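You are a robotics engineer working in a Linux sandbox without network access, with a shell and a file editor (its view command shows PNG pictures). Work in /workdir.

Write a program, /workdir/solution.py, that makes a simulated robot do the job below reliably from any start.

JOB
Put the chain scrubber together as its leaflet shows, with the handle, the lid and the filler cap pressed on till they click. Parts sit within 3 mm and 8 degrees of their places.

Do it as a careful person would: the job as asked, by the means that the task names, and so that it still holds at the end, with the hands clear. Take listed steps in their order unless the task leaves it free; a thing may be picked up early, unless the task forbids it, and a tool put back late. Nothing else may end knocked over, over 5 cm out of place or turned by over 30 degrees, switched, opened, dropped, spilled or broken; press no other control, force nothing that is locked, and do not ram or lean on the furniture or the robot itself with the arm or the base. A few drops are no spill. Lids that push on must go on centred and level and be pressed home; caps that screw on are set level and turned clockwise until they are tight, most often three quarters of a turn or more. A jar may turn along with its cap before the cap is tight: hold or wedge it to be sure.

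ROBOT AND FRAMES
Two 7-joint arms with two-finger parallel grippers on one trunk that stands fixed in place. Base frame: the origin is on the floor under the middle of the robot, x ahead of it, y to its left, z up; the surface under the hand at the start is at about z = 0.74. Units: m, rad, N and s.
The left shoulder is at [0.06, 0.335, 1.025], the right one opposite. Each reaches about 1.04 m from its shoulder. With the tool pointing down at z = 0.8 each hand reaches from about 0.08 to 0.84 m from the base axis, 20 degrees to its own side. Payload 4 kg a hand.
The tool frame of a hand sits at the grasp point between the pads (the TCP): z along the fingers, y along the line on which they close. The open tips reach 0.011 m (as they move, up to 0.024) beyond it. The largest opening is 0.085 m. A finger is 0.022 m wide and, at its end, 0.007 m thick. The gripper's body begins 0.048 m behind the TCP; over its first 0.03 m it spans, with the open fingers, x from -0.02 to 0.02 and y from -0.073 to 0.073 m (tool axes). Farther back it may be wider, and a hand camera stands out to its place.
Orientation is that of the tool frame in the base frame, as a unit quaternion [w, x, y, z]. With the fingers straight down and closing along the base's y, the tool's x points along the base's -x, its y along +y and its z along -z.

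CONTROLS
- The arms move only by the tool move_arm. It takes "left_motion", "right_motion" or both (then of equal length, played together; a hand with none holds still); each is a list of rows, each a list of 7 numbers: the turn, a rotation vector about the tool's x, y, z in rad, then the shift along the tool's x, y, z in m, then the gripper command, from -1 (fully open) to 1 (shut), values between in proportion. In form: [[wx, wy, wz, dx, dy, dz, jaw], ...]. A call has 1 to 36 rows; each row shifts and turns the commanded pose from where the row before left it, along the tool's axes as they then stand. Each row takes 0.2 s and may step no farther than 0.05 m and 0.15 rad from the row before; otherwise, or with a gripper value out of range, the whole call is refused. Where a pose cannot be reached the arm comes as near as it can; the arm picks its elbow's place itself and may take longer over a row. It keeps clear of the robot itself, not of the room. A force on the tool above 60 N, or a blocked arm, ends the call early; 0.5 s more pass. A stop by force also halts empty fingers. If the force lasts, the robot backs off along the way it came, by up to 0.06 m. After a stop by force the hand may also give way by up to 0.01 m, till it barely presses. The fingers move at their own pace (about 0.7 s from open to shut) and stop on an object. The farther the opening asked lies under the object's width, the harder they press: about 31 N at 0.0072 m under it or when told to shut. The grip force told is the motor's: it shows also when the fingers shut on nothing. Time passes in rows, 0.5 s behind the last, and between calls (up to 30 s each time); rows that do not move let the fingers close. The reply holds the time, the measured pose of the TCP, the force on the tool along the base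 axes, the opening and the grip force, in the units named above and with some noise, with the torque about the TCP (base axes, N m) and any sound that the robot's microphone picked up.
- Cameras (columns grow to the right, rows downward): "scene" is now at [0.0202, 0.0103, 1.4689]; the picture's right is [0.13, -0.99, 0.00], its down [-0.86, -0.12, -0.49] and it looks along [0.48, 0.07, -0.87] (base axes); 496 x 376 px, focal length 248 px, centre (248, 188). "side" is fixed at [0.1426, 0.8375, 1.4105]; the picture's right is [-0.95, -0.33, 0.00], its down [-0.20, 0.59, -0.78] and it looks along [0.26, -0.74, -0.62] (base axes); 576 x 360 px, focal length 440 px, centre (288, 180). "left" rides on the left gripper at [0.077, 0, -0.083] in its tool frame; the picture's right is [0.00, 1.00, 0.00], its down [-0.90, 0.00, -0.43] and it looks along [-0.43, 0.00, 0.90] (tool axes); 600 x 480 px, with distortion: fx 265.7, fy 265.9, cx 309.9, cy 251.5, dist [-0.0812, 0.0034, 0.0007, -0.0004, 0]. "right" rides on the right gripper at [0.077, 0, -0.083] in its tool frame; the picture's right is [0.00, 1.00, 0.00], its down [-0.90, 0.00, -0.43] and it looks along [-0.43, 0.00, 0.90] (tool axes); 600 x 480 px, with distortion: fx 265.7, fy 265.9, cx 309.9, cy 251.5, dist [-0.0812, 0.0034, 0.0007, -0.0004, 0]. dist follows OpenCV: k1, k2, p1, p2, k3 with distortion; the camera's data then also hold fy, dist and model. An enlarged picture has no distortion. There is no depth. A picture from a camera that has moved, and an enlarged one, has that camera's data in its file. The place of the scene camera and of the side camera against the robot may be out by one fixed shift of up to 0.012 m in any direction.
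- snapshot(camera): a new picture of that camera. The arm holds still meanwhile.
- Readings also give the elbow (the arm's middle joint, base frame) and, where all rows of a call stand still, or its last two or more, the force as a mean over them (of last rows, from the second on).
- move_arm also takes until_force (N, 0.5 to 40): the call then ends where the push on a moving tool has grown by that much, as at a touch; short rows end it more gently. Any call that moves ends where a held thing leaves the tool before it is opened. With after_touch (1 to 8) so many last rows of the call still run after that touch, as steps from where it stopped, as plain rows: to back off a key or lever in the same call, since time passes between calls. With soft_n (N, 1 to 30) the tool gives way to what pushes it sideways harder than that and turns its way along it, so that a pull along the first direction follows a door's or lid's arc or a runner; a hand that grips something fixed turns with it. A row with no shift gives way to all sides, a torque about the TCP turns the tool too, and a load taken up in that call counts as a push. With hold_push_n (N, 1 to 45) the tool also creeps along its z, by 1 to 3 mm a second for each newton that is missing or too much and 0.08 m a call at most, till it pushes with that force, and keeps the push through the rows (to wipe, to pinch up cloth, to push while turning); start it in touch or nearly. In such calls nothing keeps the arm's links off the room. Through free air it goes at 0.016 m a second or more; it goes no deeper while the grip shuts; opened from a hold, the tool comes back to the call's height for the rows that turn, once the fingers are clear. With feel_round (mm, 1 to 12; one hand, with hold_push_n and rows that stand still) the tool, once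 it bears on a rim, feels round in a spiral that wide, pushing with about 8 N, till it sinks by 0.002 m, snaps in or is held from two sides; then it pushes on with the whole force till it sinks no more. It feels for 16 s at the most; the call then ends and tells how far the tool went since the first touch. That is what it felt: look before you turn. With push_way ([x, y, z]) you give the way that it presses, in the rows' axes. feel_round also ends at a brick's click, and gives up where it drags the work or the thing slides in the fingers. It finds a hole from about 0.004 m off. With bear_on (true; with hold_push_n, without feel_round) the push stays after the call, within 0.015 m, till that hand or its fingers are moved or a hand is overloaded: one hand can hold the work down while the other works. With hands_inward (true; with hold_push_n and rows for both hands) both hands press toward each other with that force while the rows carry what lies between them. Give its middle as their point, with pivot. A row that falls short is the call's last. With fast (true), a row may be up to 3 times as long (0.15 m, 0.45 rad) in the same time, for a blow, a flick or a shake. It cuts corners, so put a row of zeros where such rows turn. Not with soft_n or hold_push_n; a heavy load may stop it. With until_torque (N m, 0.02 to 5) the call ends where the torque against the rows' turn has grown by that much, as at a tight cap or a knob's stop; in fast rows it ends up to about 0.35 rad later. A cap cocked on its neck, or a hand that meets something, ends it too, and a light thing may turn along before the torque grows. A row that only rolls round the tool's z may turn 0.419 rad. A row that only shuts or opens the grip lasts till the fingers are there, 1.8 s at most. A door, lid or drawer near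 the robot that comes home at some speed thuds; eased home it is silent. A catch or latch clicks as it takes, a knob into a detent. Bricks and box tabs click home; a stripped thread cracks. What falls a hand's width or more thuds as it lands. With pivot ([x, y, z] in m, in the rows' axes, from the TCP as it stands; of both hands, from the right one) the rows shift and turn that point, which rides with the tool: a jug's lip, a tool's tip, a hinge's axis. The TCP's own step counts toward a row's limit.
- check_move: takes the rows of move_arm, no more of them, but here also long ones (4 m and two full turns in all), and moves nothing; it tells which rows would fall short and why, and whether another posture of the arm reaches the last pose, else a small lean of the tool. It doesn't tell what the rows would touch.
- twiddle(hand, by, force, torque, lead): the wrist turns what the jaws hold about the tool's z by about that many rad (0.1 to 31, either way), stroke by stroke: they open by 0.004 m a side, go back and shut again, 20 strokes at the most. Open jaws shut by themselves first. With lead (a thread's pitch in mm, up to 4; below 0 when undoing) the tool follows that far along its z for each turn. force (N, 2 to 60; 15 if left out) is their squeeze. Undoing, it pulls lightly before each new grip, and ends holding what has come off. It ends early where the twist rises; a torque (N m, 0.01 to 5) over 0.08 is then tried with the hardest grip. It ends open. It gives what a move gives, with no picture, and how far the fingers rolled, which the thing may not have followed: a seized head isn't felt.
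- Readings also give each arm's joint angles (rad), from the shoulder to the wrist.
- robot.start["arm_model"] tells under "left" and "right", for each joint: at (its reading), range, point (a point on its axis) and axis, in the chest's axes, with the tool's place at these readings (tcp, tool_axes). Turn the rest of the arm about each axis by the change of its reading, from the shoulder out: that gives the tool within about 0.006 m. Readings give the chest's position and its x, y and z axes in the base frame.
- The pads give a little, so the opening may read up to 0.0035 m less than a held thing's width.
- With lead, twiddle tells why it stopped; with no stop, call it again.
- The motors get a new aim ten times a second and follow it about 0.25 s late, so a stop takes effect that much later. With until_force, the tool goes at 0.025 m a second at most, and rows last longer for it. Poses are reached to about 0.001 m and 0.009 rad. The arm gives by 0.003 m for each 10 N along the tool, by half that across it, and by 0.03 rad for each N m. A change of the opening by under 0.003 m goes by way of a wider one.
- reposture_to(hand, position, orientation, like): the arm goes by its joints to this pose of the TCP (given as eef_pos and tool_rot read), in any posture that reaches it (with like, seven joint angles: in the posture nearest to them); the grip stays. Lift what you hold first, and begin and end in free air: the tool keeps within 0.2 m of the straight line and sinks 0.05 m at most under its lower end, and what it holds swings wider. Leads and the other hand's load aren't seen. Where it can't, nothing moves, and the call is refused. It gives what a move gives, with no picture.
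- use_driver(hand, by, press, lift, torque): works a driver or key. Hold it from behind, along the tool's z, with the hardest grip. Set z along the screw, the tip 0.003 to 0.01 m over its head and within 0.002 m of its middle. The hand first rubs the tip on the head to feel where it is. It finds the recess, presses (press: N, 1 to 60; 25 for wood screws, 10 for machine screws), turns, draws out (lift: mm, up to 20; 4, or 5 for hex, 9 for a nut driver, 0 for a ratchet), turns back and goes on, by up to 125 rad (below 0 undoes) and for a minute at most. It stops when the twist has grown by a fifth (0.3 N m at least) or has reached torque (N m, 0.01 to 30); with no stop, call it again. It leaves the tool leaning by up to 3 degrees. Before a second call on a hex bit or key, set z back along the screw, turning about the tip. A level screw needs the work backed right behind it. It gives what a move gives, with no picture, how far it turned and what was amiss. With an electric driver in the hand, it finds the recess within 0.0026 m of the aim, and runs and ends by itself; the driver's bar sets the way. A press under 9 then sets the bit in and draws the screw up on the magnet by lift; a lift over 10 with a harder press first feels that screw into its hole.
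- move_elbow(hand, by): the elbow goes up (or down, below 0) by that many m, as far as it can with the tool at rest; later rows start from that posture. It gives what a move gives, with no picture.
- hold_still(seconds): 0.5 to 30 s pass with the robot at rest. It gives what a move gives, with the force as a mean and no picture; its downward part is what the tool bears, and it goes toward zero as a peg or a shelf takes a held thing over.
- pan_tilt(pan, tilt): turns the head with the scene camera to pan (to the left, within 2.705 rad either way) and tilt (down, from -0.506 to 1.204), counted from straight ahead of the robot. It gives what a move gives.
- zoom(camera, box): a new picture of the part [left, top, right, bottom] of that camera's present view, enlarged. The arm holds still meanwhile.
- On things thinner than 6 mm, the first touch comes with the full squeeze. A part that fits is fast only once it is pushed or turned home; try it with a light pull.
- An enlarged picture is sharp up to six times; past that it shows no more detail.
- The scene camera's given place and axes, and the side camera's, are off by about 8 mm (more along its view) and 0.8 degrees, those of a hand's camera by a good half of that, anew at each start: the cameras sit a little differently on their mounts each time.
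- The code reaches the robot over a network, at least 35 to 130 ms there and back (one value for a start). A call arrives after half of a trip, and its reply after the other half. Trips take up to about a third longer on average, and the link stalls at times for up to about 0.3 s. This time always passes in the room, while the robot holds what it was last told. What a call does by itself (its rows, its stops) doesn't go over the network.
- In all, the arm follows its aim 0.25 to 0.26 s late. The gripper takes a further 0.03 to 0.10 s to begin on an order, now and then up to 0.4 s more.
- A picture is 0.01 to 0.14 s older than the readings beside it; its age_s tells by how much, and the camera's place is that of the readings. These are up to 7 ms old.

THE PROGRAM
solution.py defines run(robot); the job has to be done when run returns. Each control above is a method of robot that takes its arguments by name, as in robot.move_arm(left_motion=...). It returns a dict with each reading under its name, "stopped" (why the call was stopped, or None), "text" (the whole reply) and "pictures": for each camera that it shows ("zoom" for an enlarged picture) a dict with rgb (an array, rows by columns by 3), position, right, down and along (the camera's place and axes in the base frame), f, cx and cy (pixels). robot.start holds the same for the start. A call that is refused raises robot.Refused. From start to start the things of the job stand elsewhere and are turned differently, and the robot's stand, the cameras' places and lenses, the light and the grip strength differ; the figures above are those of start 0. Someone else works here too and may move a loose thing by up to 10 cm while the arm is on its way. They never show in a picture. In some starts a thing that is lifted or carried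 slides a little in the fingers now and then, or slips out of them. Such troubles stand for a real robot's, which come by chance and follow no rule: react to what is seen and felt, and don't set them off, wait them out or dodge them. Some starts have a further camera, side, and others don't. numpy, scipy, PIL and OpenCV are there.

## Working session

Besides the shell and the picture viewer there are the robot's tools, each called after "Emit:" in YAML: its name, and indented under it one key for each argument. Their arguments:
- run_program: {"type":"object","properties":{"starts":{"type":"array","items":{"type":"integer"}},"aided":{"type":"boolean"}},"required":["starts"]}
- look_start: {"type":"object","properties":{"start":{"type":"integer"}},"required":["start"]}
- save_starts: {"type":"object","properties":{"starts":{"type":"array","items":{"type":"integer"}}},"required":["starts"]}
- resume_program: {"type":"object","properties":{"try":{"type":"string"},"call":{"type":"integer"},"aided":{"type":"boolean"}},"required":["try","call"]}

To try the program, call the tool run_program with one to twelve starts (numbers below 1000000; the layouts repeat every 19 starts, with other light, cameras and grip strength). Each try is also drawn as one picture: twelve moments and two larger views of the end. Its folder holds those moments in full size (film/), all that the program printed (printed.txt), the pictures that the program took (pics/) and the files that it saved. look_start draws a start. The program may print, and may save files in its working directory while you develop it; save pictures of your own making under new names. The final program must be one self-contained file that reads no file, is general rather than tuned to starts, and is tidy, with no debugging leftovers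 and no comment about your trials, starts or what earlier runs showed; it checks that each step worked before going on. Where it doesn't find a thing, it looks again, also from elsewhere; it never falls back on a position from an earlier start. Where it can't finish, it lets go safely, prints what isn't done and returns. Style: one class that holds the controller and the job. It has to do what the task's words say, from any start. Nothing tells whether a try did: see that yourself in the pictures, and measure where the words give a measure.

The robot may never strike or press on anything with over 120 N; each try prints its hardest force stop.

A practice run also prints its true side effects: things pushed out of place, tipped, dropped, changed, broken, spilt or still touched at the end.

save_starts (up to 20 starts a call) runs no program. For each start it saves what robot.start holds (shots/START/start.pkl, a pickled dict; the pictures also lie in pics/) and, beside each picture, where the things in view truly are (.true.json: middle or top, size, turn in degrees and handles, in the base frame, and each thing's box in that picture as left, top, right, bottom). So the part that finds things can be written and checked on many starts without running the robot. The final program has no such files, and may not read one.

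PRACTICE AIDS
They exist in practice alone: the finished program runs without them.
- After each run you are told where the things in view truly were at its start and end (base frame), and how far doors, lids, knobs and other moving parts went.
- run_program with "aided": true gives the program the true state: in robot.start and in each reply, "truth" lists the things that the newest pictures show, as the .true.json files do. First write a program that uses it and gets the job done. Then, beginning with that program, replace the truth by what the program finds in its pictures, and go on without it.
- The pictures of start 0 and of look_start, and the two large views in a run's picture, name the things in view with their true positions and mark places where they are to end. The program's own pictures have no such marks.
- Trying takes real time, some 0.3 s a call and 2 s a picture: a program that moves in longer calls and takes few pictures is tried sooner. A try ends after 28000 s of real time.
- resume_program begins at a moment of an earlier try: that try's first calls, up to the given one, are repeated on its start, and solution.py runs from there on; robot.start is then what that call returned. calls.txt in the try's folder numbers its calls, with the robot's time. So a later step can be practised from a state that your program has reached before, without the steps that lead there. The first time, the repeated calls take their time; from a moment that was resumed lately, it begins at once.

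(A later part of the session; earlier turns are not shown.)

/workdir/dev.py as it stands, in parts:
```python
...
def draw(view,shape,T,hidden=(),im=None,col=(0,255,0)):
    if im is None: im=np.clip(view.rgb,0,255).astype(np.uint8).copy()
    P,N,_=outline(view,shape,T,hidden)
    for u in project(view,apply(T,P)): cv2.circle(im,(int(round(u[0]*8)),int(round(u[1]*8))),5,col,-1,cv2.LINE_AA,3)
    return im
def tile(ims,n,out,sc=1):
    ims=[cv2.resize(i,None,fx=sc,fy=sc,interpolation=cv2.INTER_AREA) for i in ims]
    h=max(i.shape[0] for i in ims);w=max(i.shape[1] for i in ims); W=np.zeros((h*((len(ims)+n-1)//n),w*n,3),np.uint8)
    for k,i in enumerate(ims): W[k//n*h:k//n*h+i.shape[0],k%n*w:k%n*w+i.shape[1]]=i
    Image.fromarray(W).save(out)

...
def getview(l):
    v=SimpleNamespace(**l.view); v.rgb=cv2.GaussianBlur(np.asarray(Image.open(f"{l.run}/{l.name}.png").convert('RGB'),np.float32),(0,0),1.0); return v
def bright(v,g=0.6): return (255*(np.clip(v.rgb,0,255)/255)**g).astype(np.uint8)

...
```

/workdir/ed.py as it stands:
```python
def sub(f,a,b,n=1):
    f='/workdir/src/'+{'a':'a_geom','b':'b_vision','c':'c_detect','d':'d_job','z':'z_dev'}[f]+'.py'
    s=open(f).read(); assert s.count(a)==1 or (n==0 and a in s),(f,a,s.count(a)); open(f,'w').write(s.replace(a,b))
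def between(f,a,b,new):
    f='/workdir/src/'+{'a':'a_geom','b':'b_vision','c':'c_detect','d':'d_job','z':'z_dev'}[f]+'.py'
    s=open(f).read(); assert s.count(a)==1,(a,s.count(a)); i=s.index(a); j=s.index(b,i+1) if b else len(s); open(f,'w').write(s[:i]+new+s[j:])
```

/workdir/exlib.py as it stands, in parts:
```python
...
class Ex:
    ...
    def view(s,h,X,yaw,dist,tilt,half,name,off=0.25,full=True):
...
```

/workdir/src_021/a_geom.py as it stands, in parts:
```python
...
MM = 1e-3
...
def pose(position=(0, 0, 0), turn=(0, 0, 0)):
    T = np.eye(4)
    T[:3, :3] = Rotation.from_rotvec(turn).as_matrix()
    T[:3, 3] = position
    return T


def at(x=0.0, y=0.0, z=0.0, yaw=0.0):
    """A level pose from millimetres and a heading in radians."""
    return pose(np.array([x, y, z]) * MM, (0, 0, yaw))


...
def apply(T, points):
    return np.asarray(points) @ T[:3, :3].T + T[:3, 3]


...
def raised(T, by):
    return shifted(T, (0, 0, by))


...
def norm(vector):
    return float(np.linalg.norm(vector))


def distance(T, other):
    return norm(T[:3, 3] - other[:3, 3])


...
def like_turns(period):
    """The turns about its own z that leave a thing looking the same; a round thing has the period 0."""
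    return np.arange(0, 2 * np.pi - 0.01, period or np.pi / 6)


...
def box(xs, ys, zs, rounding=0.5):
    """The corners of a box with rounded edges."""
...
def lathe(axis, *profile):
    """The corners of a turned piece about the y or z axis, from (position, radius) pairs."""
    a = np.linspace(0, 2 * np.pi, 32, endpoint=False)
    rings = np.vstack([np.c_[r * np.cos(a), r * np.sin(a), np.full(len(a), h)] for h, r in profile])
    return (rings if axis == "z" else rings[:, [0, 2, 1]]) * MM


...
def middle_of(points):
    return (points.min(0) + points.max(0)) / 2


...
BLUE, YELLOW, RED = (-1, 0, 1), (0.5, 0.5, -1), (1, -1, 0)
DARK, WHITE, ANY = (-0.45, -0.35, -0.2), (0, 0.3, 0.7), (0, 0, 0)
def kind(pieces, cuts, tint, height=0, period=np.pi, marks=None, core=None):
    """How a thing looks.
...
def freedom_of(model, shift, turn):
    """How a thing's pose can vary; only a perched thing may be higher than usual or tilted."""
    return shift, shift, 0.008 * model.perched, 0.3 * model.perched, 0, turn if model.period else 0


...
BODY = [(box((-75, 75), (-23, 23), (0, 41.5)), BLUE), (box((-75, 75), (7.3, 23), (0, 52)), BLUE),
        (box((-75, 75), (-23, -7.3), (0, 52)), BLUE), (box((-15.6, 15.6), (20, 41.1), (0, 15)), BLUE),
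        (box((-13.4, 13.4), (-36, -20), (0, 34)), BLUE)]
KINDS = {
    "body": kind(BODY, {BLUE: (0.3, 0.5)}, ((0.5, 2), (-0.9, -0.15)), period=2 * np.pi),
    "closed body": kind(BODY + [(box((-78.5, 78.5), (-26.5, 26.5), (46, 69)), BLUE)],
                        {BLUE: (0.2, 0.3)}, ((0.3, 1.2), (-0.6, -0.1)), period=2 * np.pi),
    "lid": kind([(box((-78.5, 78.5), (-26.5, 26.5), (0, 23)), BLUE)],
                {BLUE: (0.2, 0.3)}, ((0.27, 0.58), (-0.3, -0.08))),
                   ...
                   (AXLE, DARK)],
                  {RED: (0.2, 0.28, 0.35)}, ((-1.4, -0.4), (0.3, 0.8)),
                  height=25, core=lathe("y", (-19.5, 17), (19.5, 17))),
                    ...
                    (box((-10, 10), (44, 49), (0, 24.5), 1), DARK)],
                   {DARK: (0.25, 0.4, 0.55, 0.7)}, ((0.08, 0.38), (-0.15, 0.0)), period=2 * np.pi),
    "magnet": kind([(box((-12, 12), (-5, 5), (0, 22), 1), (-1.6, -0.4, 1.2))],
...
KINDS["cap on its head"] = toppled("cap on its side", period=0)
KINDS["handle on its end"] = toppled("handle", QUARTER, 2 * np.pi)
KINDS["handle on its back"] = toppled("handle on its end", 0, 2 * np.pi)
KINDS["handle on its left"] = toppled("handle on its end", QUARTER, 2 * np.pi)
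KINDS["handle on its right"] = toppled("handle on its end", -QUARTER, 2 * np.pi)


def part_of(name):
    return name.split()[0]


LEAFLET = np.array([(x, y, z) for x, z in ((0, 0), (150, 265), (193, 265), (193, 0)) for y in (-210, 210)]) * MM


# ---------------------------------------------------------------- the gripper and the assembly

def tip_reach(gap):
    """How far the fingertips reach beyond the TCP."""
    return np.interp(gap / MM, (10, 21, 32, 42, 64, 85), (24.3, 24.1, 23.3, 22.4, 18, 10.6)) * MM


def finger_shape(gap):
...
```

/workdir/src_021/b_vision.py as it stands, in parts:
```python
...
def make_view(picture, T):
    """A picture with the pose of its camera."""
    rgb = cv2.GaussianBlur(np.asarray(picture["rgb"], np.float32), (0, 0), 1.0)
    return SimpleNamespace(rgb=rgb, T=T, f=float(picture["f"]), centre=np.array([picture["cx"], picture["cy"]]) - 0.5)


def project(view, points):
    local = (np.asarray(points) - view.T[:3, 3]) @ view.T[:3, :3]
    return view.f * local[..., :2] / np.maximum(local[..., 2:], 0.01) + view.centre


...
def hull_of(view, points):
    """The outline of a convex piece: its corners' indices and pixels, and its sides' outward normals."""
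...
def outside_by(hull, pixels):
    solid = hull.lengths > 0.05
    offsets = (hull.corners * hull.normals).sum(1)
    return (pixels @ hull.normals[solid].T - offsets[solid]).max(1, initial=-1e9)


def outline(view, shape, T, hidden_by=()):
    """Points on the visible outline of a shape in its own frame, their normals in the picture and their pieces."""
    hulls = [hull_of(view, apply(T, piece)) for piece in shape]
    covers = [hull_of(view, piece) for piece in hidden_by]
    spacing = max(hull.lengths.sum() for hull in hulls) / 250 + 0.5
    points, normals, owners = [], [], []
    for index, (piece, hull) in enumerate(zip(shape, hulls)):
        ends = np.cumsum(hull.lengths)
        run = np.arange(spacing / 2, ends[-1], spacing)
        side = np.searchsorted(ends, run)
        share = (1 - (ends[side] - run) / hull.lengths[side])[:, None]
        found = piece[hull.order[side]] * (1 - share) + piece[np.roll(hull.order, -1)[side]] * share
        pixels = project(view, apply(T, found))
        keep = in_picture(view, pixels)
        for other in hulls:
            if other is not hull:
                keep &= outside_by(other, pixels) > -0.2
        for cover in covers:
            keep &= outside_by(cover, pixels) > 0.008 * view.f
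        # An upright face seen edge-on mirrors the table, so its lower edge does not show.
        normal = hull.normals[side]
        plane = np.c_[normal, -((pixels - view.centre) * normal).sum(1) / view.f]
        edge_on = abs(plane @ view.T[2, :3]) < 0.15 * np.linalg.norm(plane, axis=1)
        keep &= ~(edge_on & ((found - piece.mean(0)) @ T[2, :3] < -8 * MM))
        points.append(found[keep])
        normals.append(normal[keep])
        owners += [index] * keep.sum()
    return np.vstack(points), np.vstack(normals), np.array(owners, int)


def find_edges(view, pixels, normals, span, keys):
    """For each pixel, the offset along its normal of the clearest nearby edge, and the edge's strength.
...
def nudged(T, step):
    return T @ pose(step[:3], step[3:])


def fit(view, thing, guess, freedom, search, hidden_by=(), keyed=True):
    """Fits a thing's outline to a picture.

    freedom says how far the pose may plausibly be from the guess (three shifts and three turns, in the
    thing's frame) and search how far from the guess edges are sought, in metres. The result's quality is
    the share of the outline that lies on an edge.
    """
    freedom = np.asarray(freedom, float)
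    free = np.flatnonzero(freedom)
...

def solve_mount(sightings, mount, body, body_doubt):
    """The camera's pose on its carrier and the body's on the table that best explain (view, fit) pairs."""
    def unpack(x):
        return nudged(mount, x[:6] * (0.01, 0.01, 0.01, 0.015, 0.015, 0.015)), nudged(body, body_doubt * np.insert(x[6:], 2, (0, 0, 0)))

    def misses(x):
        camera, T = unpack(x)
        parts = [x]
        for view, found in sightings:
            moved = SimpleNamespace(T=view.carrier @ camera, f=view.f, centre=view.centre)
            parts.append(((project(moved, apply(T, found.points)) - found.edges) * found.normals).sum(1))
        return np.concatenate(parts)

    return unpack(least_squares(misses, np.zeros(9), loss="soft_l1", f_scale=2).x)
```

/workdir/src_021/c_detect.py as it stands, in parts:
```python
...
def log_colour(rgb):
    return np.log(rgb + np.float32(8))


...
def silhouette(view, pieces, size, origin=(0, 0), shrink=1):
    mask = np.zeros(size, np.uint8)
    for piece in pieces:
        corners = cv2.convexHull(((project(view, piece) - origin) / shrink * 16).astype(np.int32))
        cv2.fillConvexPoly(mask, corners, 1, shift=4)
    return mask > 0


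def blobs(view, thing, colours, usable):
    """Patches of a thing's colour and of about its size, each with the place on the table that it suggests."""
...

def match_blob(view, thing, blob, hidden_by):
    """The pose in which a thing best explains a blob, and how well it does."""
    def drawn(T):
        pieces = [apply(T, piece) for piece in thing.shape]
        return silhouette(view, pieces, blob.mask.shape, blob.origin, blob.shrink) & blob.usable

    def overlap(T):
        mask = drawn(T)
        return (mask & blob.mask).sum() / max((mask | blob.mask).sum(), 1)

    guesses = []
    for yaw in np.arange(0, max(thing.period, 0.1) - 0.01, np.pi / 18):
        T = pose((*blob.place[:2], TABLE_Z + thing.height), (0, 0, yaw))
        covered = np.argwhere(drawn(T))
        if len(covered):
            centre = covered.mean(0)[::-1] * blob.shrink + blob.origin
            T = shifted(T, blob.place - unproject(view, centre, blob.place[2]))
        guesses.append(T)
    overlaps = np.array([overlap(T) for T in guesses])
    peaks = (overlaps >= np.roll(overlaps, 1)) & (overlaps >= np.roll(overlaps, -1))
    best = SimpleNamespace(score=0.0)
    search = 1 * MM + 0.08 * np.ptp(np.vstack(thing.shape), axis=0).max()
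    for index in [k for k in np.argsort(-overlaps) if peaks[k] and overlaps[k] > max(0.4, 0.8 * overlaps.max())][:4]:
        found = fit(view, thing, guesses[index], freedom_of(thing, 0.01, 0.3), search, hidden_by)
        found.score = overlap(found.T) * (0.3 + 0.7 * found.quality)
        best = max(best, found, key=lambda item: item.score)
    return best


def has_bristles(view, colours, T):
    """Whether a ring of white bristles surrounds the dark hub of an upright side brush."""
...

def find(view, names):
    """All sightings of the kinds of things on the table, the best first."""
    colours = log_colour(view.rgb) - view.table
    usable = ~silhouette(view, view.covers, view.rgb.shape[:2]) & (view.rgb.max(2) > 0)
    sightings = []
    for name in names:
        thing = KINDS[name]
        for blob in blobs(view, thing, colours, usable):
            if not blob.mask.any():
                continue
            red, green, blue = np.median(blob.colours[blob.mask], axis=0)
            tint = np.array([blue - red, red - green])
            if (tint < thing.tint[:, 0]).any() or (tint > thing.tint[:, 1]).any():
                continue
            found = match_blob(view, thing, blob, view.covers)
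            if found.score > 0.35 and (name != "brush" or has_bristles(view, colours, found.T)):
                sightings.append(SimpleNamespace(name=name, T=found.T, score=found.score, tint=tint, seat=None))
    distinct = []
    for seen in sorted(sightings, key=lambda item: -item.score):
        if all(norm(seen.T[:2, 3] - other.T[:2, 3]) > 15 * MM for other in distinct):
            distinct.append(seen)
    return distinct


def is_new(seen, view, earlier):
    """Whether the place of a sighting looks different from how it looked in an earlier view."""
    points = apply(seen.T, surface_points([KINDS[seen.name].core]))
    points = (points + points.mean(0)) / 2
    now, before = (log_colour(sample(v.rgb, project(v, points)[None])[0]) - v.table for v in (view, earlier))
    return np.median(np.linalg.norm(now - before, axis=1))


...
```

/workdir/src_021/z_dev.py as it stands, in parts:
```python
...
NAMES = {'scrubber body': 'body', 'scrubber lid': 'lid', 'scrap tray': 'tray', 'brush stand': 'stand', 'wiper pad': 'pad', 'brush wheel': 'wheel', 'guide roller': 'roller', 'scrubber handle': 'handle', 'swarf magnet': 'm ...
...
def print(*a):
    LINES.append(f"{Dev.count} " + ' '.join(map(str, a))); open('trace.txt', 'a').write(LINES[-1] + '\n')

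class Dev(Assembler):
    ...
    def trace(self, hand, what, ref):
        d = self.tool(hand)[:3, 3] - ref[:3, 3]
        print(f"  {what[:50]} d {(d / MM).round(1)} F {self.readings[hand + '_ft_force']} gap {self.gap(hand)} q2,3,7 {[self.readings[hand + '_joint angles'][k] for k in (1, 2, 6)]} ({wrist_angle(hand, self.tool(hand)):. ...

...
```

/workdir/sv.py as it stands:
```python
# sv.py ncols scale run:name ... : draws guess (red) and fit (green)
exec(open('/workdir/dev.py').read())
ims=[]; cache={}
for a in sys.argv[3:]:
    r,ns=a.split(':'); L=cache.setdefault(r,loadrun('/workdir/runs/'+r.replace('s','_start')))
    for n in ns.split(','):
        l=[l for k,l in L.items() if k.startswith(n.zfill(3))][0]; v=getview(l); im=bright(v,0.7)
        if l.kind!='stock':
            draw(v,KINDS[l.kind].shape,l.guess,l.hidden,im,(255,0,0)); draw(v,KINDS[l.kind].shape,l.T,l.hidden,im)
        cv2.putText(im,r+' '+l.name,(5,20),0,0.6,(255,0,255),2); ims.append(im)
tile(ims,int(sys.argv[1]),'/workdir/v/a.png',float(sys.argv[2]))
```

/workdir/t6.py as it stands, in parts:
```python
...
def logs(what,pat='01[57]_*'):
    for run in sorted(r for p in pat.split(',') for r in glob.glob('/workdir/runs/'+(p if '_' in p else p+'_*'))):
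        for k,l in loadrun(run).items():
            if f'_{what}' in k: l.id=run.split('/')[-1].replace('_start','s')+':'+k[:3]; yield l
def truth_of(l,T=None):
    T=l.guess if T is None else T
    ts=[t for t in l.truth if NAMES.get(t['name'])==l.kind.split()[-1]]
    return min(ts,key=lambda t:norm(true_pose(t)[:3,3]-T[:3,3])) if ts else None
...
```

```bash
cd /workdir && python3 - <<'E'
import glob,re,numpy as np
D=[]
for f in glob.glob('runs/018_*/trace.txt')+glob.glob('runs/021_*/trace.txt')+glob.glob('runs/019_*/trace.txt'):
    for l in open(f):
        m=re.search(r'plan \w+ \S+ (left|right) (\S+) \[\s*(\S+)\s+([^\s\]]+)',l)
        if m: s=1 if m[1]=='left' else -1; x,y=float(m[3])-0.06,s*float(m[4])-0.335; lean=float(m[2])
        m=re.search(r'gripped.*q2,3,7 \[(.*), (.*), (.*)\] \((.*)\)',l)
        if m and not lean: D.append((s,np.arctan2(y,x),np.hypot(x,y),float(m[2]),float(m[3]),float(m[4])))
D=np.array(D)
for s in (1,-1):
    d=D[D[:,0]==s]; e=d[:,4]-d[:,5]
    for cols in ([1],[1,2],[1,2,5]):
        A=np.c_[np.ones(len(d)),d[:,cols]]; c=np.linalg.lstsq(A,e,rcond=None)[0]; r=e-A@c
        print(s,len(d),c.round(2),r.std().round(2),r.min().round(2),r.max().round(2),'raw',e.min().round(2),e.max().round(2), 'q7 max',abs(d[:,4]).max())
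E
grep -h -B1 -A1 "short\|would" runs/002_start11/printed.txt | cut -c1-700 | head -8
```

```text
1 108 [-0.18  0.18] 0.29 -0.74 0.53 raw -0.87 0.39 q7 max 2.129
1 108 [-0.44  0.25  0.7 ] 0.28 -0.73 0.6 raw -0.87 0.39 q7 max 2.129
1 108 [-0.38  0.23  0.46 -0.21] 0.15 -0.34 0.33 raw -0.87 0.39 q7 max 2.129
-1 49 [-0.09  0.32] 0.31 -0.68 0.61 raw -0.82 0.52 q7 max 1.724
-1 49 [-0.32  0.39  0.64] 0.3 -0.65 0.65 raw -0.82 0.52 q7 max 1.724
-1 49 [-0.58  0.32  1.11 -0.23] 0.16 -0.31 0.34 raw -0.82 0.52 q7 max 1.724
```

```bash
cd /workdir && grep -l "check_move" runs/00*/calls.txt; grep -h "'text'" runs/00[2-7]*/printed.txt | cut -c1-420 | head -5; python3 - <<'E'
exec(open('/workdir/t6.py').read())
for l in logs('fallen','019'):
    if l.kind=='handle' or l.id in('019s1:205','019s1:207','019s1:208'):
        v=getview(l); t=truth_of(l)
        if not t: continue
        col=log_colour(v.rgb)-v.table; us=~silhouette(v,v.covers,v.rgb.shape[:2]); o=[]
        for n in [n for n in KINDS if part_of(n)==l.kind]:
            best=(0,)
            for b in blobs(v,KINDS[n],col,us):
                if norm(b.place[:2]-t['centre'][:2])<0.035:
                    r,g,bl=np.median(b.colours[b.mask],axis=0); best=max(best,(round(match_blob(v,KINDS[n],b,v.covers).score+.001,2),round(float(bl-r),2),round(float(r-g),2)))
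            o.append(n.split()[-1]+' '+' '.join(map(str,best)))
        print(l.id,t['tilt'],' | '.join(o))
E
```

```text
dict_keys(['stopped', 'text', 'time_s', 'left_eef_pos', 'left_tool_rot', 'left_ft_force', 'left_wrist_torque', 'left_finger_gap', 'left_gripper_force', 'left_joint angles', 'left_elbow', 'right_eef_pos', 'right_tool_rot', 'right_ft_force', 'right_wrist_torque', 'right_finger_gap', 'right_gripper_force', 'right_joint angles', 'right_elbow', "left joints allow a turn about the tool's z of", 'chest position', 'chest axe
2.66 times; it has an f, cx and cy of its own dict_keys(['stopped', 'text', '2.66 times; it has an f, cx and cy of its own', 'truth', 'pictures'])
taken dict_keys(['stopped', 'text', 'taken', 'truth', 'pictures'])
019s1:205 108 wheel 0 | astray 0
019s1:207 108 wheel 0.29 -0.64 0.43 | astray 0.33 -0.64 0.43
019s1:232 90 handle 0.45 0.18 -0.05 | end 0.34 0.18 -0.05 | back 0.3 0.18 -0.05 | left 0.49 0.22 -0.08 | right 0.61 0.22 -0.08
019s1:234 90 handle 0.52 0.22 -0.08 | end 0.0 0.22 -0.08 | back 0.4 0.15 -0.05 | left 0.45 0.22 -0.08 | right 0.55 0.22 -0.08
019s13:235 178 handle 0.3 0.07 -0.02 | end 0.0 0.07 -0.02 | back 0.21 0.07 -0.02 | left 0.26 0.07 -0.02 | right 0.0 0.07 -0.02
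019s13:237 178 handle 0.27 0.19 -0.07 | end 0.23 0.19 -0.07 | back 0.34 0.19 -0.07 | left 0.29 0.19 -0.07 | right 0.23 0.19 -0.07
019s17:227 77 handle 0.34 0.13 -0.05 | end 0.18 0.14 -0.05 | back 0.3 0.14 -0.05 | left 0.4 0.16 -0.06 | right 0.41 0.16 -0.06
019s17:229 77 handle 0.54 0.21 -0.07 | end 0.0 0.21 -0.07 | back 0.44 0.2 -0.07 | left 0.37 0.21 -0.07 | right 0.41 0.21 -0.07
019s18:231 90 handle 0.33 0.11 -0.06 | end 0.22 0.06 0.01 | back 0.43 0.11 -0.06 | left 0.27 0.11 -0.06 | right 0.36 0.11 -0.06
019s18:233 90 handle 0.27 0.11 -0.03 | end 0.2 0.12 -0.05 | back 0.38 0.11 -0.03 | left 0.55 0.11 -0.03 | right 0.43 0.12 -0.05
019s4:231 180 handle 0 | end 0 | back 0 | left 0 | right 0
019s4:233 180 handle 0.37 0.2 -0.07 | end 0.0 0.2 -0.07 | back 0.7 0.19 -0.07 | left 0.33 0.19 -0.07 | right 0.33 0.19 -0.07
```

```bash
cd /workdir && python3 - <<'E'
exec(open('ed.py').read())
sub('b','def outline(view, shape, T, hidden_by=()):','def outline(view, shape, T):')
sub('b','for piece in hidden_by]','for piece in view.covers]')
sub('b','''    return SimpleNamespace(rgb=rgb, T=T, f=float(picture["f"]), centre=np.array([picture["cx"], picture["cy"]]) - 0.5)''',
'''    centre = np.array([picture["cx"], picture["cy"]]) - 0.5
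    return SimpleNamespace(rgb=rgb, T=T, f=float(picture["f"]), centre=centre, covers=[])''')
sub('b','"""A picture with the pose of its camera."""','"""A picture with the pose of its camera; covers are the pieces that hide parts of it."""')
between('b','def fit(view','def solve_mount','''def edge_misses(view, thing, T, span):
    """A thing's outline at a pose, the edges found near it, and how the pose moves the outline towards them."""
    points, normals, owners = outline(view, thing.shape, T)
    if len(points) < 12:
        return None
    pixels = project(view, apply(T, points))
    offsets, strength = find_edges(view, pixels, normals, span, thing.keys[owners])
    slopes = [((project(view, apply(nudged(T, 1e-5 * way), points)) - pixels) * normals).sum(1) for way in np.eye(6)]
    return points, normals, pixels + offsets[:, None] * normals, offsets, strength, np.transpose(slopes) / 1e-5


def fit(views, thing, guess, freedom, search):
    """Fits a thing's outline to pictures.

    freedom says how far the pose may plausibly be from the guess (three shifts and three turns, in the
    thing's frame) and search how far from the guess edges are sought, in metres. The result's quality is
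    the share of the outline that lies on an edge.
    """
    free = np.flatnonzero(freedom)
    stiffness = np.diag(np.asarray(freedom, float)[free] ** -2)
    scale = np.mean([view.f / norm(apply(guess, thing.shape[0].mean(0)) - view.T[:3, 3]) for view in views])
    tight = max(0.3 * MM * scale, 0.8)
    step, span = np.zeros(6), max(search * scale, 3 * tight)
    for _ in range(int(np.log(span / tight) / np.log(1.4)) + 2):
        misses = [edge_misses(view, thing, nudged(guess, step), span) for view in views]
        if not all(misses):
            return SimpleNamespace(T=guess, quality=0.0)
        points, normals, edges, offsets, strength, slopes = (np.concatenate(parts) for parts in zip(*misses))
        slopes, trust, change = slopes[:, free], np.clip(strength / 0.06, 0, 1), np.zeros(len(free))
        for width in (span, span / 2, span / 3, span / 4):
            weight = trust / (1 + ((offsets - slopes @ change) / width) ** 2) ** 2 / (2 * tight) ** 2
            change = np.linalg.solve((slopes.T * weight) @ slopes + stiffness,
                                     slopes.T @ (weight * offsets) - stiffness @ step[free])
        step[free] += change
        span = max(span / 1.4, 2.5 * tight)
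    good = (abs(offsets - slopes @ change) < 1.5 * tight) & (strength > 0.03)
    return SimpleNamespace(T=nudged(guess, step), quality=good.mean(),
                           points=points[good], normals=normals[good], edges=edges[good])


''')
sub('c','def match_blob(view, thing, blob, hidden_by):','def match_blob(view, thing, blob):')
sub('c','fit(view, thing, guesses[index], freedom_of(thing, 0.01, 0.3), search, hidden_by)','fit([view], thing, guesses[index], freedom_of(thing, 0.01, 0.3), search)')
between('c','def find(view, names)','def is_new','''def find(view, name):
    """All sightings of a kind of thing on the table, the best first."""
    thing, colours = KINDS[name], log_colour(view.rgb) - view.table
    usable = ~silhouette(view, view.covers, view.rgb.shape[:2]) & (view.rgb.max(2) > 0)
    sightings = []
    for blob in blobs(view, thing, colours, usable):
        if not blob.mask.any():
            continue
        red, green, blue = np.median(blob.colours[blob.mask], axis=0)
        tint = np.array([blue - red, red - green])
        if (tint < thing.tint[:, 0]).any() or (tint > thing.tint[:, 1]).any():
            continue
        found = match_blob(view, thing, blob)
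        if found.score > 0.35 and (name != "brush" or has_bristles(view, colours, found.T)):
            sightings.append(SimpleNamespace(name=name, T=found.T, score=found.score, seat=None))
    distinct = []
    for seen in sorted(sightings, key=lambda item: -item.score):
        if all(apart(seen.T, other.T) > 15 * MM for other in distinct):
            distinct.append(seen)
    return distinct


''')
sub('a','''def distance(T, other):
    return norm(T[:3, 3] - other[:3, 3])
''','''def apart(T, other):
    """The distance between two poses along the table."""
    return norm(T[:2, 3] - other[:2, 3])
''')
sub('a','{DARK: (0.25, 0.4, 0.55, 0.7)}, ((0.08, 0.38)','{DARK: (0.25, 0.4, 0.55, 0.7, 0.85), (0.7, -0.4, -1.3): (0.3, 0.45)}, ((0.08, 0.38)')
E
cat >> dev.py <<'E'
def distance(T, other): return norm(T[:3, 3] - other[:3, 3])
E
sed -i 's/P,N,_=outline(view,shape,T,hidden)/P,N,_=outline(SimpleNamespace(**{**vars(view),"covers":hidden}),shape,T)/' dev.py
cat > t9.py <<'E'
exec(open('/workdir/t6.py').read())
def cen(n,T): return apply(T,middle_of(np.vstack(KINDS[n].solid)))
L=list(logs('fallen','019')); ims=[]
for k in sys.argv[1:]:
    for l,m in zip(L[::2],L[1::2]):
        t=truth_of(l)
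        if l.kind!=k or not t: continue
        vs=[getview(l),getview(m)]; vs[1].table=vs[0].table
        S=[s for v in vs for n in KINDS if part_of(n)==k for s in find(v,n) if norm(cen(n,s.T)-t['centre'])<0.03]
        F=sorted([(f.quality,s.name,f.T) for s in S for flip in like_turns(np.pi)[:1+(KINDS[s.name].period>4)] for f in [fit(vs,KINDS[s.name],s.T@at(yaw=flip),freedom_of(KINDS[s.name],0.005,0.1),0.004)]],key=lambda a:-a[0])
        if not F: print(l.id,'NONE',end=' | '); continue
        q,n,T=F[0]; other=[f for f in F if f[1]!=n]
        print(l.id[3:],t['tilt'],n.split()[-1],round(q,2),((cen(n,T)-t['centre'])/MM).round().astype(int),round(np.degrees(np.arcsin(T[2,1]))) or '',round(other[0][0],2) if other else '',end=' | ')
        v=vs[0]; im=bright(v,0.8); draw(v,KINDS[n].solid,T,(),im)
        u=np.clip(project(v,np.array(t['centre'])).astype(int),100,(500,380)); ims.append(im[u[1]-100:u[1]+100,u[0]-100:u[0]+100])
    print()
tile(ims,8,'v/a.png')
E
time python3 t9.py wheel roller brush cap magnet pad handle
```

```text
019s1:205 NONE | s1:210 141 astray 0.41 [ 0 -1 -1] -6 0.38 | s13:210 90 astray 0.75 [ 0  0 -1] 1 0.42 | s17:202 90 astray 0.83 [0 0 0] -2 0.33 | s18:204 90 astray 0.77 [ 0  0 -1] 1 0.32 | s18:208 75 astray 0.73 [ 0  0 -1] 16 0.33 | s4:201 75 astray 0.7 [ 0  0 -1] 15 0.34 | s4:205 100 astray 0.74 [0 0 0] -8 0.37 | 
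s1:214 90 astray 0.81 [0 0 0]  0.18 | s13:214 90 astray 0.75 [0 0 0] 1 0.75 | s17:206 90 astray 0.73 [0 0 0]   | s18:213 90 astray 0.94 [ 0  0 -1] -2  | s4:209 133 astray 0.4 [-1 -5 -9] 17 0.24 | 
s1:218 0 brush 0.74 [1 0 0]  0.41 | s13:218 90 side 0.72 [0 0 0]   | s13:222 90 side 0.8 [0 0 0]   | s17:210 0 brush 0.72 [0 0 0]  0.41 | s17:214 0 brush 0.73 [0 0 0]   | s18:218 90 side 0.81 [0 0 0]   | s4:213 0 brush 0.73 [0 0 0]  0.44 | s4:217 90 side 0.72 [0 0 0]   | 
s1:240 90 side 0.76 [0 1 0]  0.39 | s13:243 90 side 0.72 [0 0 0]  0.5 | s17:235 90 side 0.75 [0 0 0]  0.46 | s4:240 90 side 0.61 [0 1 0]  0.35 | 
s1:226 90 side 0.77 [0 0 0]  0.38 | s13:230 90 side 0.74 [0 0 0]  0.46 | s17:222 0 magnet 0.91 [0 0 0]  0.55 | s18:227 0 magnet 0.95 [0 0 0]  0.6 | s4:225 0 magnet 0.9 [0 0 0]  0.37 | 
s1:222 90 end 0.95 [0 0 0]  0.44 | s13:226 0 pad 1.0 [0 0 0]  0.32 | s17:218 90 side 0.99 [0 0 0]  0.44 | s18:223 0 pad 0.91 [0 1 0]  0.42 | s4:221 0 pad 0.99 [0 0 0]  0.48 | 
s1:232 90 right 0.69 [0 1 0]  0.5 | 019s13:235 NONE | s17:227 77 handle 0.36 [-8 10 -5]  0.31 | s18:231 90 left 0.65 [1 0 0]  0.47 | s4:231 180 back 0.75 [0 0 0]  0.2 | 
real	0m37.493s
user	0m37.807s
sys	0m0.413s
```

```bash
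cd /workdir; python3 - <<'E'
exec(open('ed.py').read())
sub('a','{RED: (0.2, 0.28, 0.35)}, ((-1.4, -0.4), (0.3, 0.8))','{RED: (0.07, 0.13, 0.2, 0.28, 0.35)}, ((-1.4, -0.3), (0.25, 0.8))')
sub('a','''def part_of(name):
    return name.split()[0]
''','''def part_of(name):
    return name.split()[0]


def ways_to_lie(name):
    return [other for other in KINDS if part_of(other) == part_of(name)]


def easily_confused(model, T):
    """A pose, and those that a single picture hardly tells from it."""
    if model.perched:
        return [raised(T, 0.01 * abs(roll)) @ pose(turn=(roll, 0, 0)) for roll in (0, -0.4, 0.4, -0.8, 0.8)]
    return [T, T @ at(yaw=np.pi)] if model.period > np.pi else [T]
''')
s=open('t9.py').read()
s=s.replace("for flip in like_turns(np.pi)[:1+(KINDS[s.name].period>4)]","for T in easily_confused(KINDS[s.name],s.T)").replace("s.T@at(yaw=flip)","T"); open('t9.py','w').write(s)
E
python3 t9.py wheel roller & cat > t11.py <<'E'
exec(open('/workdir/t6.py').read())
import time
def cen(n,T): return apply(T,middle_of(np.vstack(KINDS[n].solid)))
for r in (1,13,17,18,4):
    L=list(logs('stock',f'019_start{r}')); a,b=getview(L[0]),getview(L[-1]); t0=time.time(); print(r,end=': ')
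    for k in 'wheel roller brush cap magnet pad handle'.split():
        ts=[t for t in L[-1].truth if NAMES.get(t['name'])==k and t['centre'][2]>0.7]
        S=[s for n in ways_to_lie(k) for s in find(b,n) if s.T[0,3]>0.19]
        for s in S: s.new=is_new(s,b,a)
        o=[]
        for t in ts:
            m=[s for s in S if norm(cen(s.name,s.T)-t['centre'])<0.03]; s=max(m,key=lambda s:s.score,default=None)
            o.append(f'{s.score:.2f}/{s.new:.2f}' if s else 'NONE')
        F=[s for s in S if all(norm(cen(s.name,s.T)-t['centre'])>0.03 for t in ts)]
        print(k,*o,'F',len(F),*[f'{s.score:.2f}/{s.new:.2f}' for s in sorted(F,key=lambda s:-s.score) if s.new>0.06][:3],end=' | ')
    print(round(time.time()-t0))
E
python3 t11.py > v/1.txt; wait; cat v/1.txt
```

```text
s1:205 108 astray 0.68 [0 0 0] -18  | s1:210 141 astray 0.85 [0 0 0] 50 0.38 | s13:210 90 astray 0.75 [ 0  0 -1] 1 0.42 | s17:202 90 astray 0.84 [-1  0  0] -1 0.33 | s18:204 90 astray 0.77 [ 0  0 -1] 1 0.32 | s18:208 75 astray 0.73 [ 0  0 -1] 16 0.33 | s4:201 75 astray 0.7 [ 0  0 -1] 15 0.34 | s4:205 100 astray 0.75 [0 0 0] -9 0.37 | 
s1:214 90 astray 0.82 [0 0 0]  0.18 | s13:214 90 astray 0.77 [0 0 0]  0.75 | s17:206 90 astray 0.73 [0 0 0]   | s18:213 90 astray 0.95 [ 0  0 -1] -3  | s4:209 133 astray 0.4 [-1 -5 -9] 17 0.24 | 
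1: wheel 0.52/1.18 NONE F 0 | roller 0.49/0.47 F 2 0.55/1.64 0.53/1.67 | brush 0.86/0.30 F 3 0.68/0.39 0.49/0.49 | cap 0.85/0.88 F 3 0.59/0.84 0.52/0.92 0.49/0.99 | magnet 0.92/0.40 F 10 0.47/0.28 0.41/0.25 0.36/0.55 | pad 0.94/0.58 F 0 | handle 0.80/1.34 F 0 | 6
13: wheel 0.69/0.54 F 0 | roller 0.75/0.08 F 0 | brush 0.49/0.17 0.87/0.13 F 2 0.63/0.59 0.56/0.10 | cap 0.73/1.06 F 0 | magnet 0.89/0.59 F 1 0.36/0.18 | pad 0.83/0.18 F 0 | handle 0.81/1.46 F 0 | 4
17: wheel 0.77/1.27 F 0 | roller NONE F 0 | brush 0.75/0.41 0.88/0.44 F 1 | cap 0.88/1.12 F 0 | magnet 0.84/0.68 F 7 0.46/0.62 0.43/0.41 0.41/0.31 | pad 0.87/0.62 F 0 | handle 0.55/1.54 F 0 | 4
18: wheel 0.75/1.19 0.65/0.11 F 0 | roller NONE F 2 0.37/0.35 | brush 0.68/0.30 F 1 | cap F 0 | magnet 0.84/0.39 F 3 0.47/0.24 0.45/0.24 0.44/0.28 | pad 0.92/0.56 F 3 | handle 0.80/1.14 F 0 | 4
4: wheel 0.57/0.15 0.61/0.38 F 0 | roller 0.53/0.13 F 0 | brush 0.61/0.23 0.68/0.15 F 4 0.48/0.14 0.40/0.66 0.37/0.11 | cap 0.90/1.04 F 0 | magnet 0.87/0.82 F 3 0.49/0.13 0.42/0.13 0.40/0.14 | pad 0.95/0.56 F 0 | handle 0.83/0.64 F 0 | 4
```

```bash
cd /workdir && grep -h " ends " runs/01[578]_*/trace.txt runs/019*/trace.txt runs/021*/trace.txt | sed 's/d\[[^]]*\]//g; s/| \[[^]]*\]//; s/ends handle//; s/tilt.*//' | tr '\n' ';'; echo; grep -h " measure " runs/018_*/trace.txt runs/019*/trace.txt runs/021*/trace.txt | sed 's/closed body/closed/' | awk '{print $3, substr($4,2)}' | sort -k1,1 -k2,2n | awk '{n[$1]++; if(n[$1]<=7) s[$1]=s[$1]" "$2} END{for(k in s) print k,n[k],s[k]}'; python3 sv.py 3 0.85 $(for r in 2 3 5 8 10 12; do echo 021s$r:$(grep -m1 " ends " runs/021_start$r/trace.txt | cut -d' ' -f1); done)
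```

```text
214  q0.72  q0.53   0.1 ;233  q0.67  q0.55   0.0 ;215  q0.70  q0.60   0.1 ;245  q0.63  q0.54   -0.1 ;212  q0.90  q0.69   0.2 ;221  q0.76  q0.62   0.5 ;240  q0.82  q0.67   0.2 ;258  q0.55  q0.51   0.2 ;264  q0.88  q0.75   -0.0 ;258  q0.87  q0.77   0.6 ;80  q0.71  q0.62   -0.2 ;78  q0.81  q0.79   -0.6 ;78  q0.87  q0.76   0.1 ;79  q0.61  q0.52   0.0 ;78  q0.87  q0.77   -0.0 ;243  q0.62  q0.57   -0.6 ;268  q0.64  q0.59   -0.1 ;326  q0.62  q0.50   -0.2 ;266  q0.79  q0.74   -0.2 ;243  q0.65  q0.57   0.2 ;267  q0.64  q0.53   0.1 ;274  q0.82  q0.79   0.6 ;
cap 33  0.00 0.00 0.60 0.61 0.63 0.65 0.66
wheel 70  0.28 0.34 0.66 0.67 0.68 0.68 0.68
pad 34  1.00 1.00 1.00 1.00 1.00 1.00 1.00
lid 30  0.53 0.55 0.55 0.56 0.56 0.60 0.64
body 215  0.78 0.86 0.86 0.86 0.87 0.88 0.88
magnet 41  0.00 0.32 0.41 0.46 0.51 0.58 0.63
roller 36  0.15 0.16 0.72 0.72 0.73 0.73 0.74
brush 71  0.00 0.00 0.71 0.71 0.72 0.73 0.73
handle 48  0.84 0.85 0.86 0.92 0.92 0.93 0.93
closed 30  0.56 0.57 0.61 0.62 0.65 0.70 0.71
```

View /workdir/v/a.png

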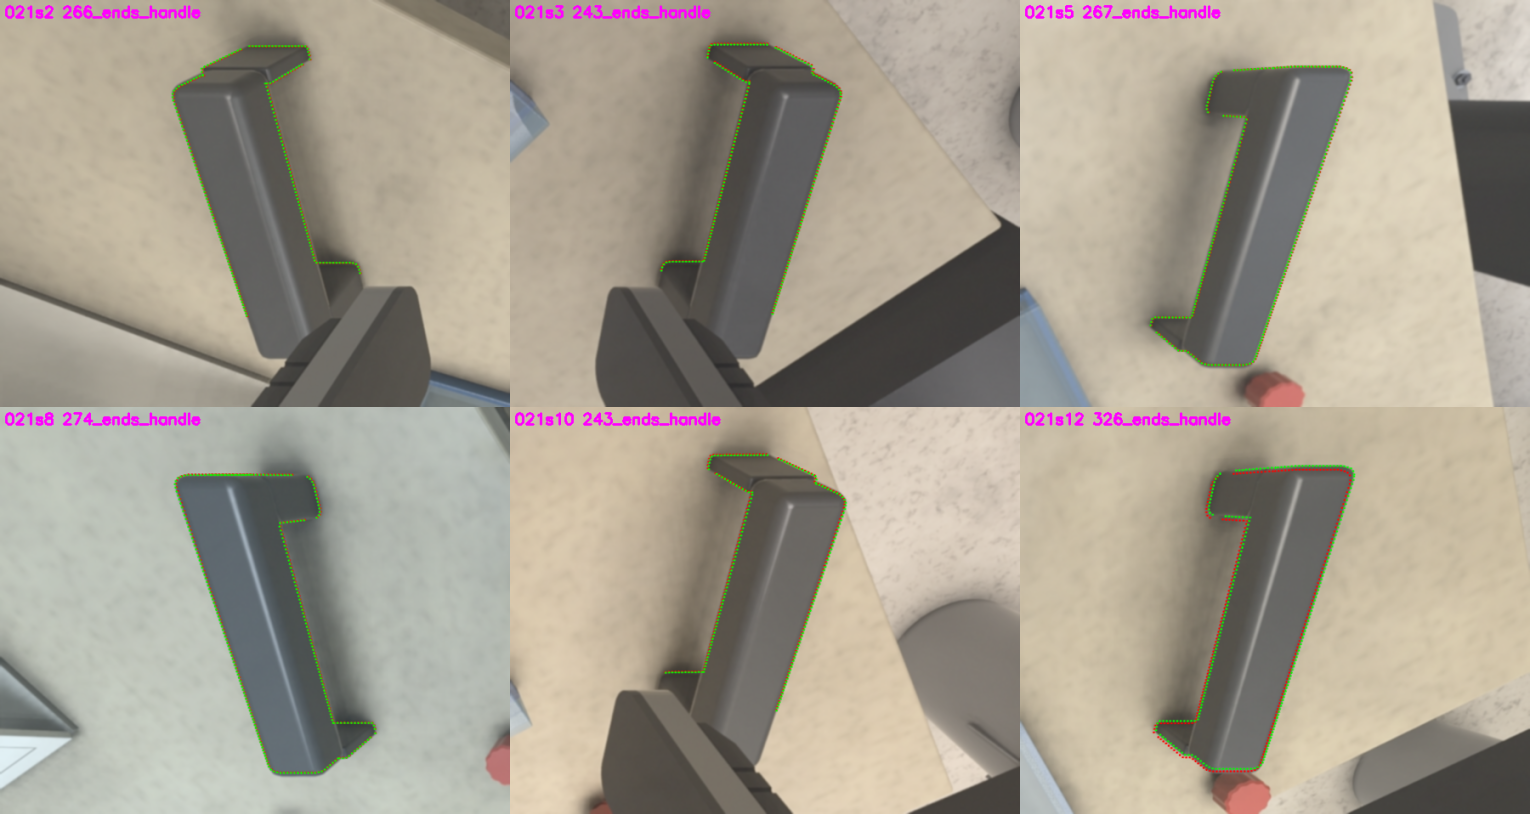

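```bash
cd /workdir && cat > t12.py <<'E'
exec(open('/workdir/t6.py').read())
D=[(getview(l),l.T) for l in list(logs('ends','018,021'))+[l for l in logs('measure_handle','021')][::3]]
L=list(logs('fallen','019'))
for l,m in zip(L[::2],L[1::2]):
    n={'019s1:232':'handle on its right','019s18:231':'handle on its left','019s4:231':'handle on its back'}.get(l.id)
    if n:
        vs=[getview(l),getview(m)]; vs[1].table=vs[0].table
        f=max([fit(vs,KINDS[n],T,freedom_of(KINDS[n],.005,.1),.004) for v in vs for s in find(v,n) for T in easily_confused(KINDS[n],s.T)],key=lambda f:f.quality)
        D+=[(vs[1],f.T@KINDS[n].tipped@KINDS['handle on its end'].tipped)]*2
def model(p):
    w,y0,y1,z0,z1,r,lw,li,lr,t0,t1,tw,tz=p
    return kind([(box((-w,w),(y0,y1),(z0,z1),r),DARK),(box((-lw,lw),(y0,li),(0,30),lr),DARK),(box((-tw,tw),(t0,t1),(0,tz),1),DARK)],{},0)
p=np.array([10,-48,48,24.5,40.5,3.5,10,-34,3,44,49,10,24.5]); p0=p.copy()
for it in range(5):
    m=model(p); F=[fit([v],m,T,(.002,.002,0,0,0,.03),.002) for v,T in D]; print(np.mean([f.quality for f in F]).round(3),p.round(1))
    E=[edge_misses(v,m,f.T,1.2*MM*v.f/norm(v.T[:3,3]-f.T[:3,3])) for (v,_),f in zip(D,F)]
    def res(q):
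        mm=model(q); out=[(q-p0)*0.5]
        for (v,_),f,e in zip(D,F,E):
            px=e[2][e[4]>0.04]; out.append(np.min([outside_by(hull_of(v,apply(f.T,P)),px) for P in mm.shape],0))
        return np.concatenate(out)
    p=least_squares(res,p,loss='cauchy',f_scale=1.5,diff_step=1e-3,max_nfev=8).x
E
time python3 t12.py
```

```text
0.783 [ 10.  -48.   48.   24.5  40.5   3.5  10.  -34.    3.   44.   49.   10.   24.5]
0.951 [  9.8 -48.   49.   23.3  40.8   3.7   9.7 -34.5   2.2  44.2  49.   10.   23.9]
0.962 [  9.8 -48.1  49.1  23.1  41.    3.9   9.7 -34.6   2.2  44.2  49.1  10.   23.9]
0.964 [  9.8 -48.1  49.1  23.1  41.    4.    9.8 -34.7   2.4  44.3  49.2   9.9  23.9]
0.963 [  9.8 -48.1  49.1  23.1  41.    4.    9.8 -34.8   2.5  44.3  49.2   9.9  23.9]
real	0m6.076s
user	0m8.123s
sys	0m0.080s
```

```bash
cd /workdir && python3 - <<'E'
exec(open('ed.py').read())
between('a','    "handle": kind(','                   {DARK: (0.25','''    "handle": kind([(box((-9.9, 9.9), (-48.6, 48.6), (23, 41), 4), DARK),
                    (box((-9.9, 9.9), (-48.6, -35.2), (0, 30), 2.5), DARK),
                    (box((-9.9, 9.9), (43.8, 48.7), (0, 24), 1), DARK)],
''')
E
python3 sv.py 3 0.85 $(grep " measure \(lid\|closed\)" runs/018*/trace.txt runs/021*/trace.txt | sed 's/closed body/closed/; s#runs/##; s#_start#s#; s#/trace.txt##' | sort -k4,4 | head -6 | cut -d' ' -f1)
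```

```text
(no output)
```

View /workdir/v/a.png

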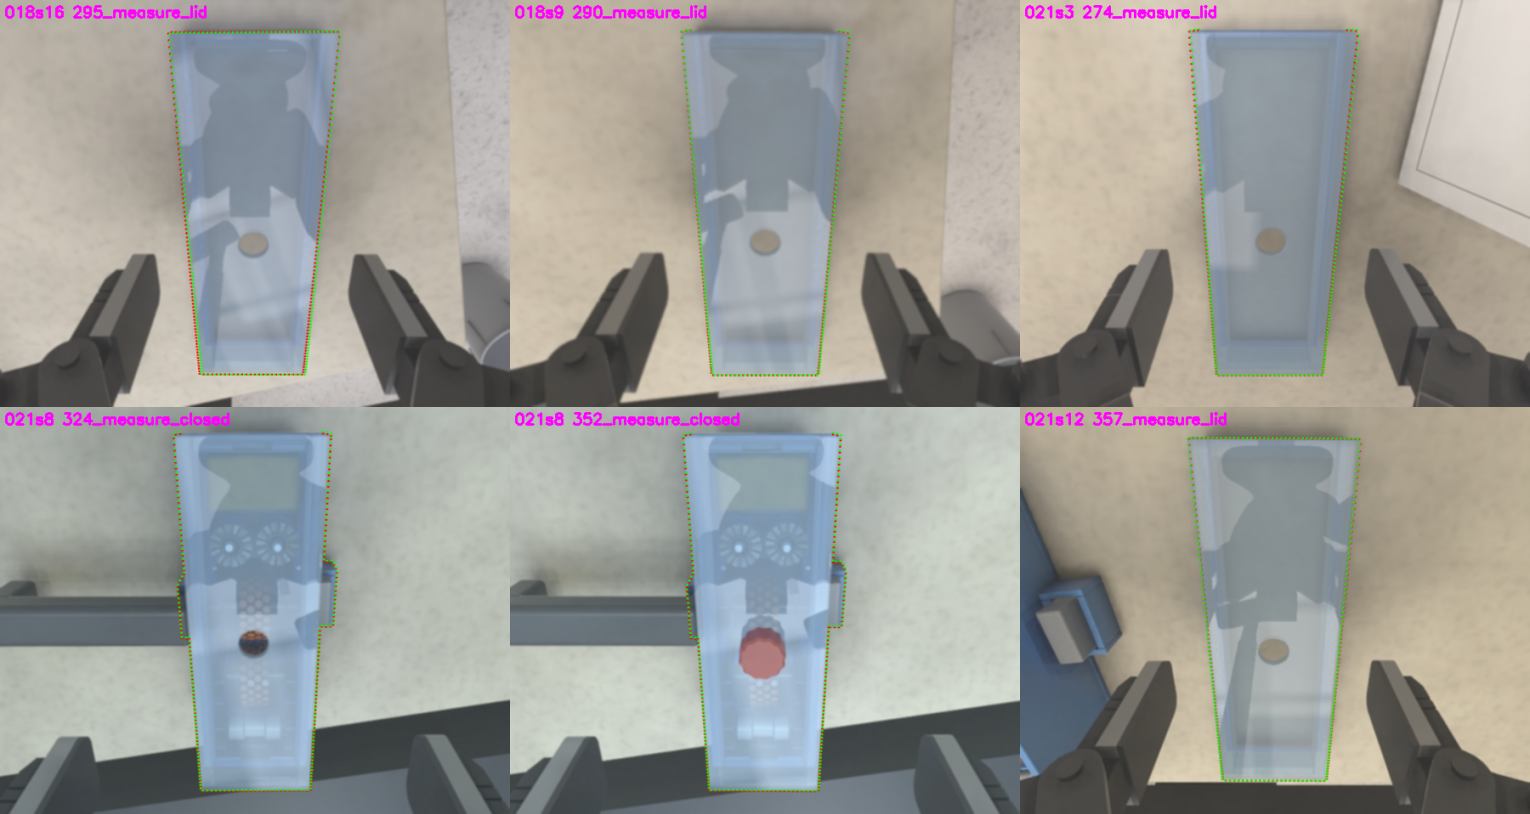

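```bash
cd /workdir && cat > t12.py <<'E'
exec(open('/workdir/t6.py').read())
def refine(what,model,p,turn=0.03):
    D=[(getview(l),l.T) for l in list(logs(what,'018,021')) if (t:=truth_of(l)) and norm(l.T[:2,3]-t['centre'][:2])<0.004][:24]; p=np.array(p,float); p0=p.copy()
    for it in range(4):
        m=kind(model(*p),{},0); F=[fit([v],m,T,(.002,.002,0,0,0,turn),.003) for v,T in D]; q=[f.quality for f in F]
        if it in (0,3): print(what,np.mean(q).round(2),np.min(q).round(2),p.round(1))
        E=[edge_misses(v,m,f.T,1.2*MM*v.f/norm(v.T[:3,3]-f.T[:3,3])) for (v,_),f in zip(D,F)]
        def res(q):
            mm=kind(model(*q),{},0); out=[(q-p0)*2]
            for (v,_),f,e in zip(D,F,E):
                if e: px=e[2][e[4]>0.04]; out.append(np.min([outside_by(hull_of(v,apply(f.T,P)),px) for P in mm.shape],0))
            return np.concatenate(out)
        p=least_squares(res,p,loss='cauchy',f_scale=1.5,diff_step=1e-3,max_nfev=8).x
if sys.argv[1]=='0':
    refine('measure_lid',lambda a,b,h,r:[(box((-a,a),(-b,b),(0,h),r),BLUE)],(78.5,26.5,23,.5))
    refine('measure_closed',lambda a,b,h,r:BODY+[(box((-a,a),(-b,b),(46.5,h),r),BLUE)],(78.5,26.5,69,.5))
else:
    refine('measure_cap',lambda r,z0,z1,r1,h:[(lathe("z",(z0,r),(z1,r),(h,r1)),RED),(lathe("z", (0, 4.6), (1.5, 5.7), (z0, 5.7)), RED)],(8.7,6,16.2,7.9,17),0)
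    refine('measure_magnet',lambda a,b,h,r:[(box((-a,a),(-b,b),(0,h),r),(-1.6,-.4,1.2))],(12,5,22,1))
E
python3 t12.py 0 & python3 t12.py 1; wait
```

```text
measure_cap 0.72 0.59 [ 8.7  6.  16.2  7.9 17. ]
measure_cap 0.99 0.96 [ 9.2  6.6 15.8  7.9 17. ]
measure_magnet 0.74 0.46 [12.  5. 22.  1.]
measure_magnet 0.74 0.46 [11.9  5.  22.   1. ]
measure_lid 0.78 0.53 [78.5 26.5 23.   0.5]
measure_lid 1.0 0.99 [78.5 26.4 22.8  0.9]
measure_closed 0.84 0.62 [78.5 26.5 69.   0.5]
measure_closed 0.91 0.79 [78.5 26.3 69.   0.8]
```

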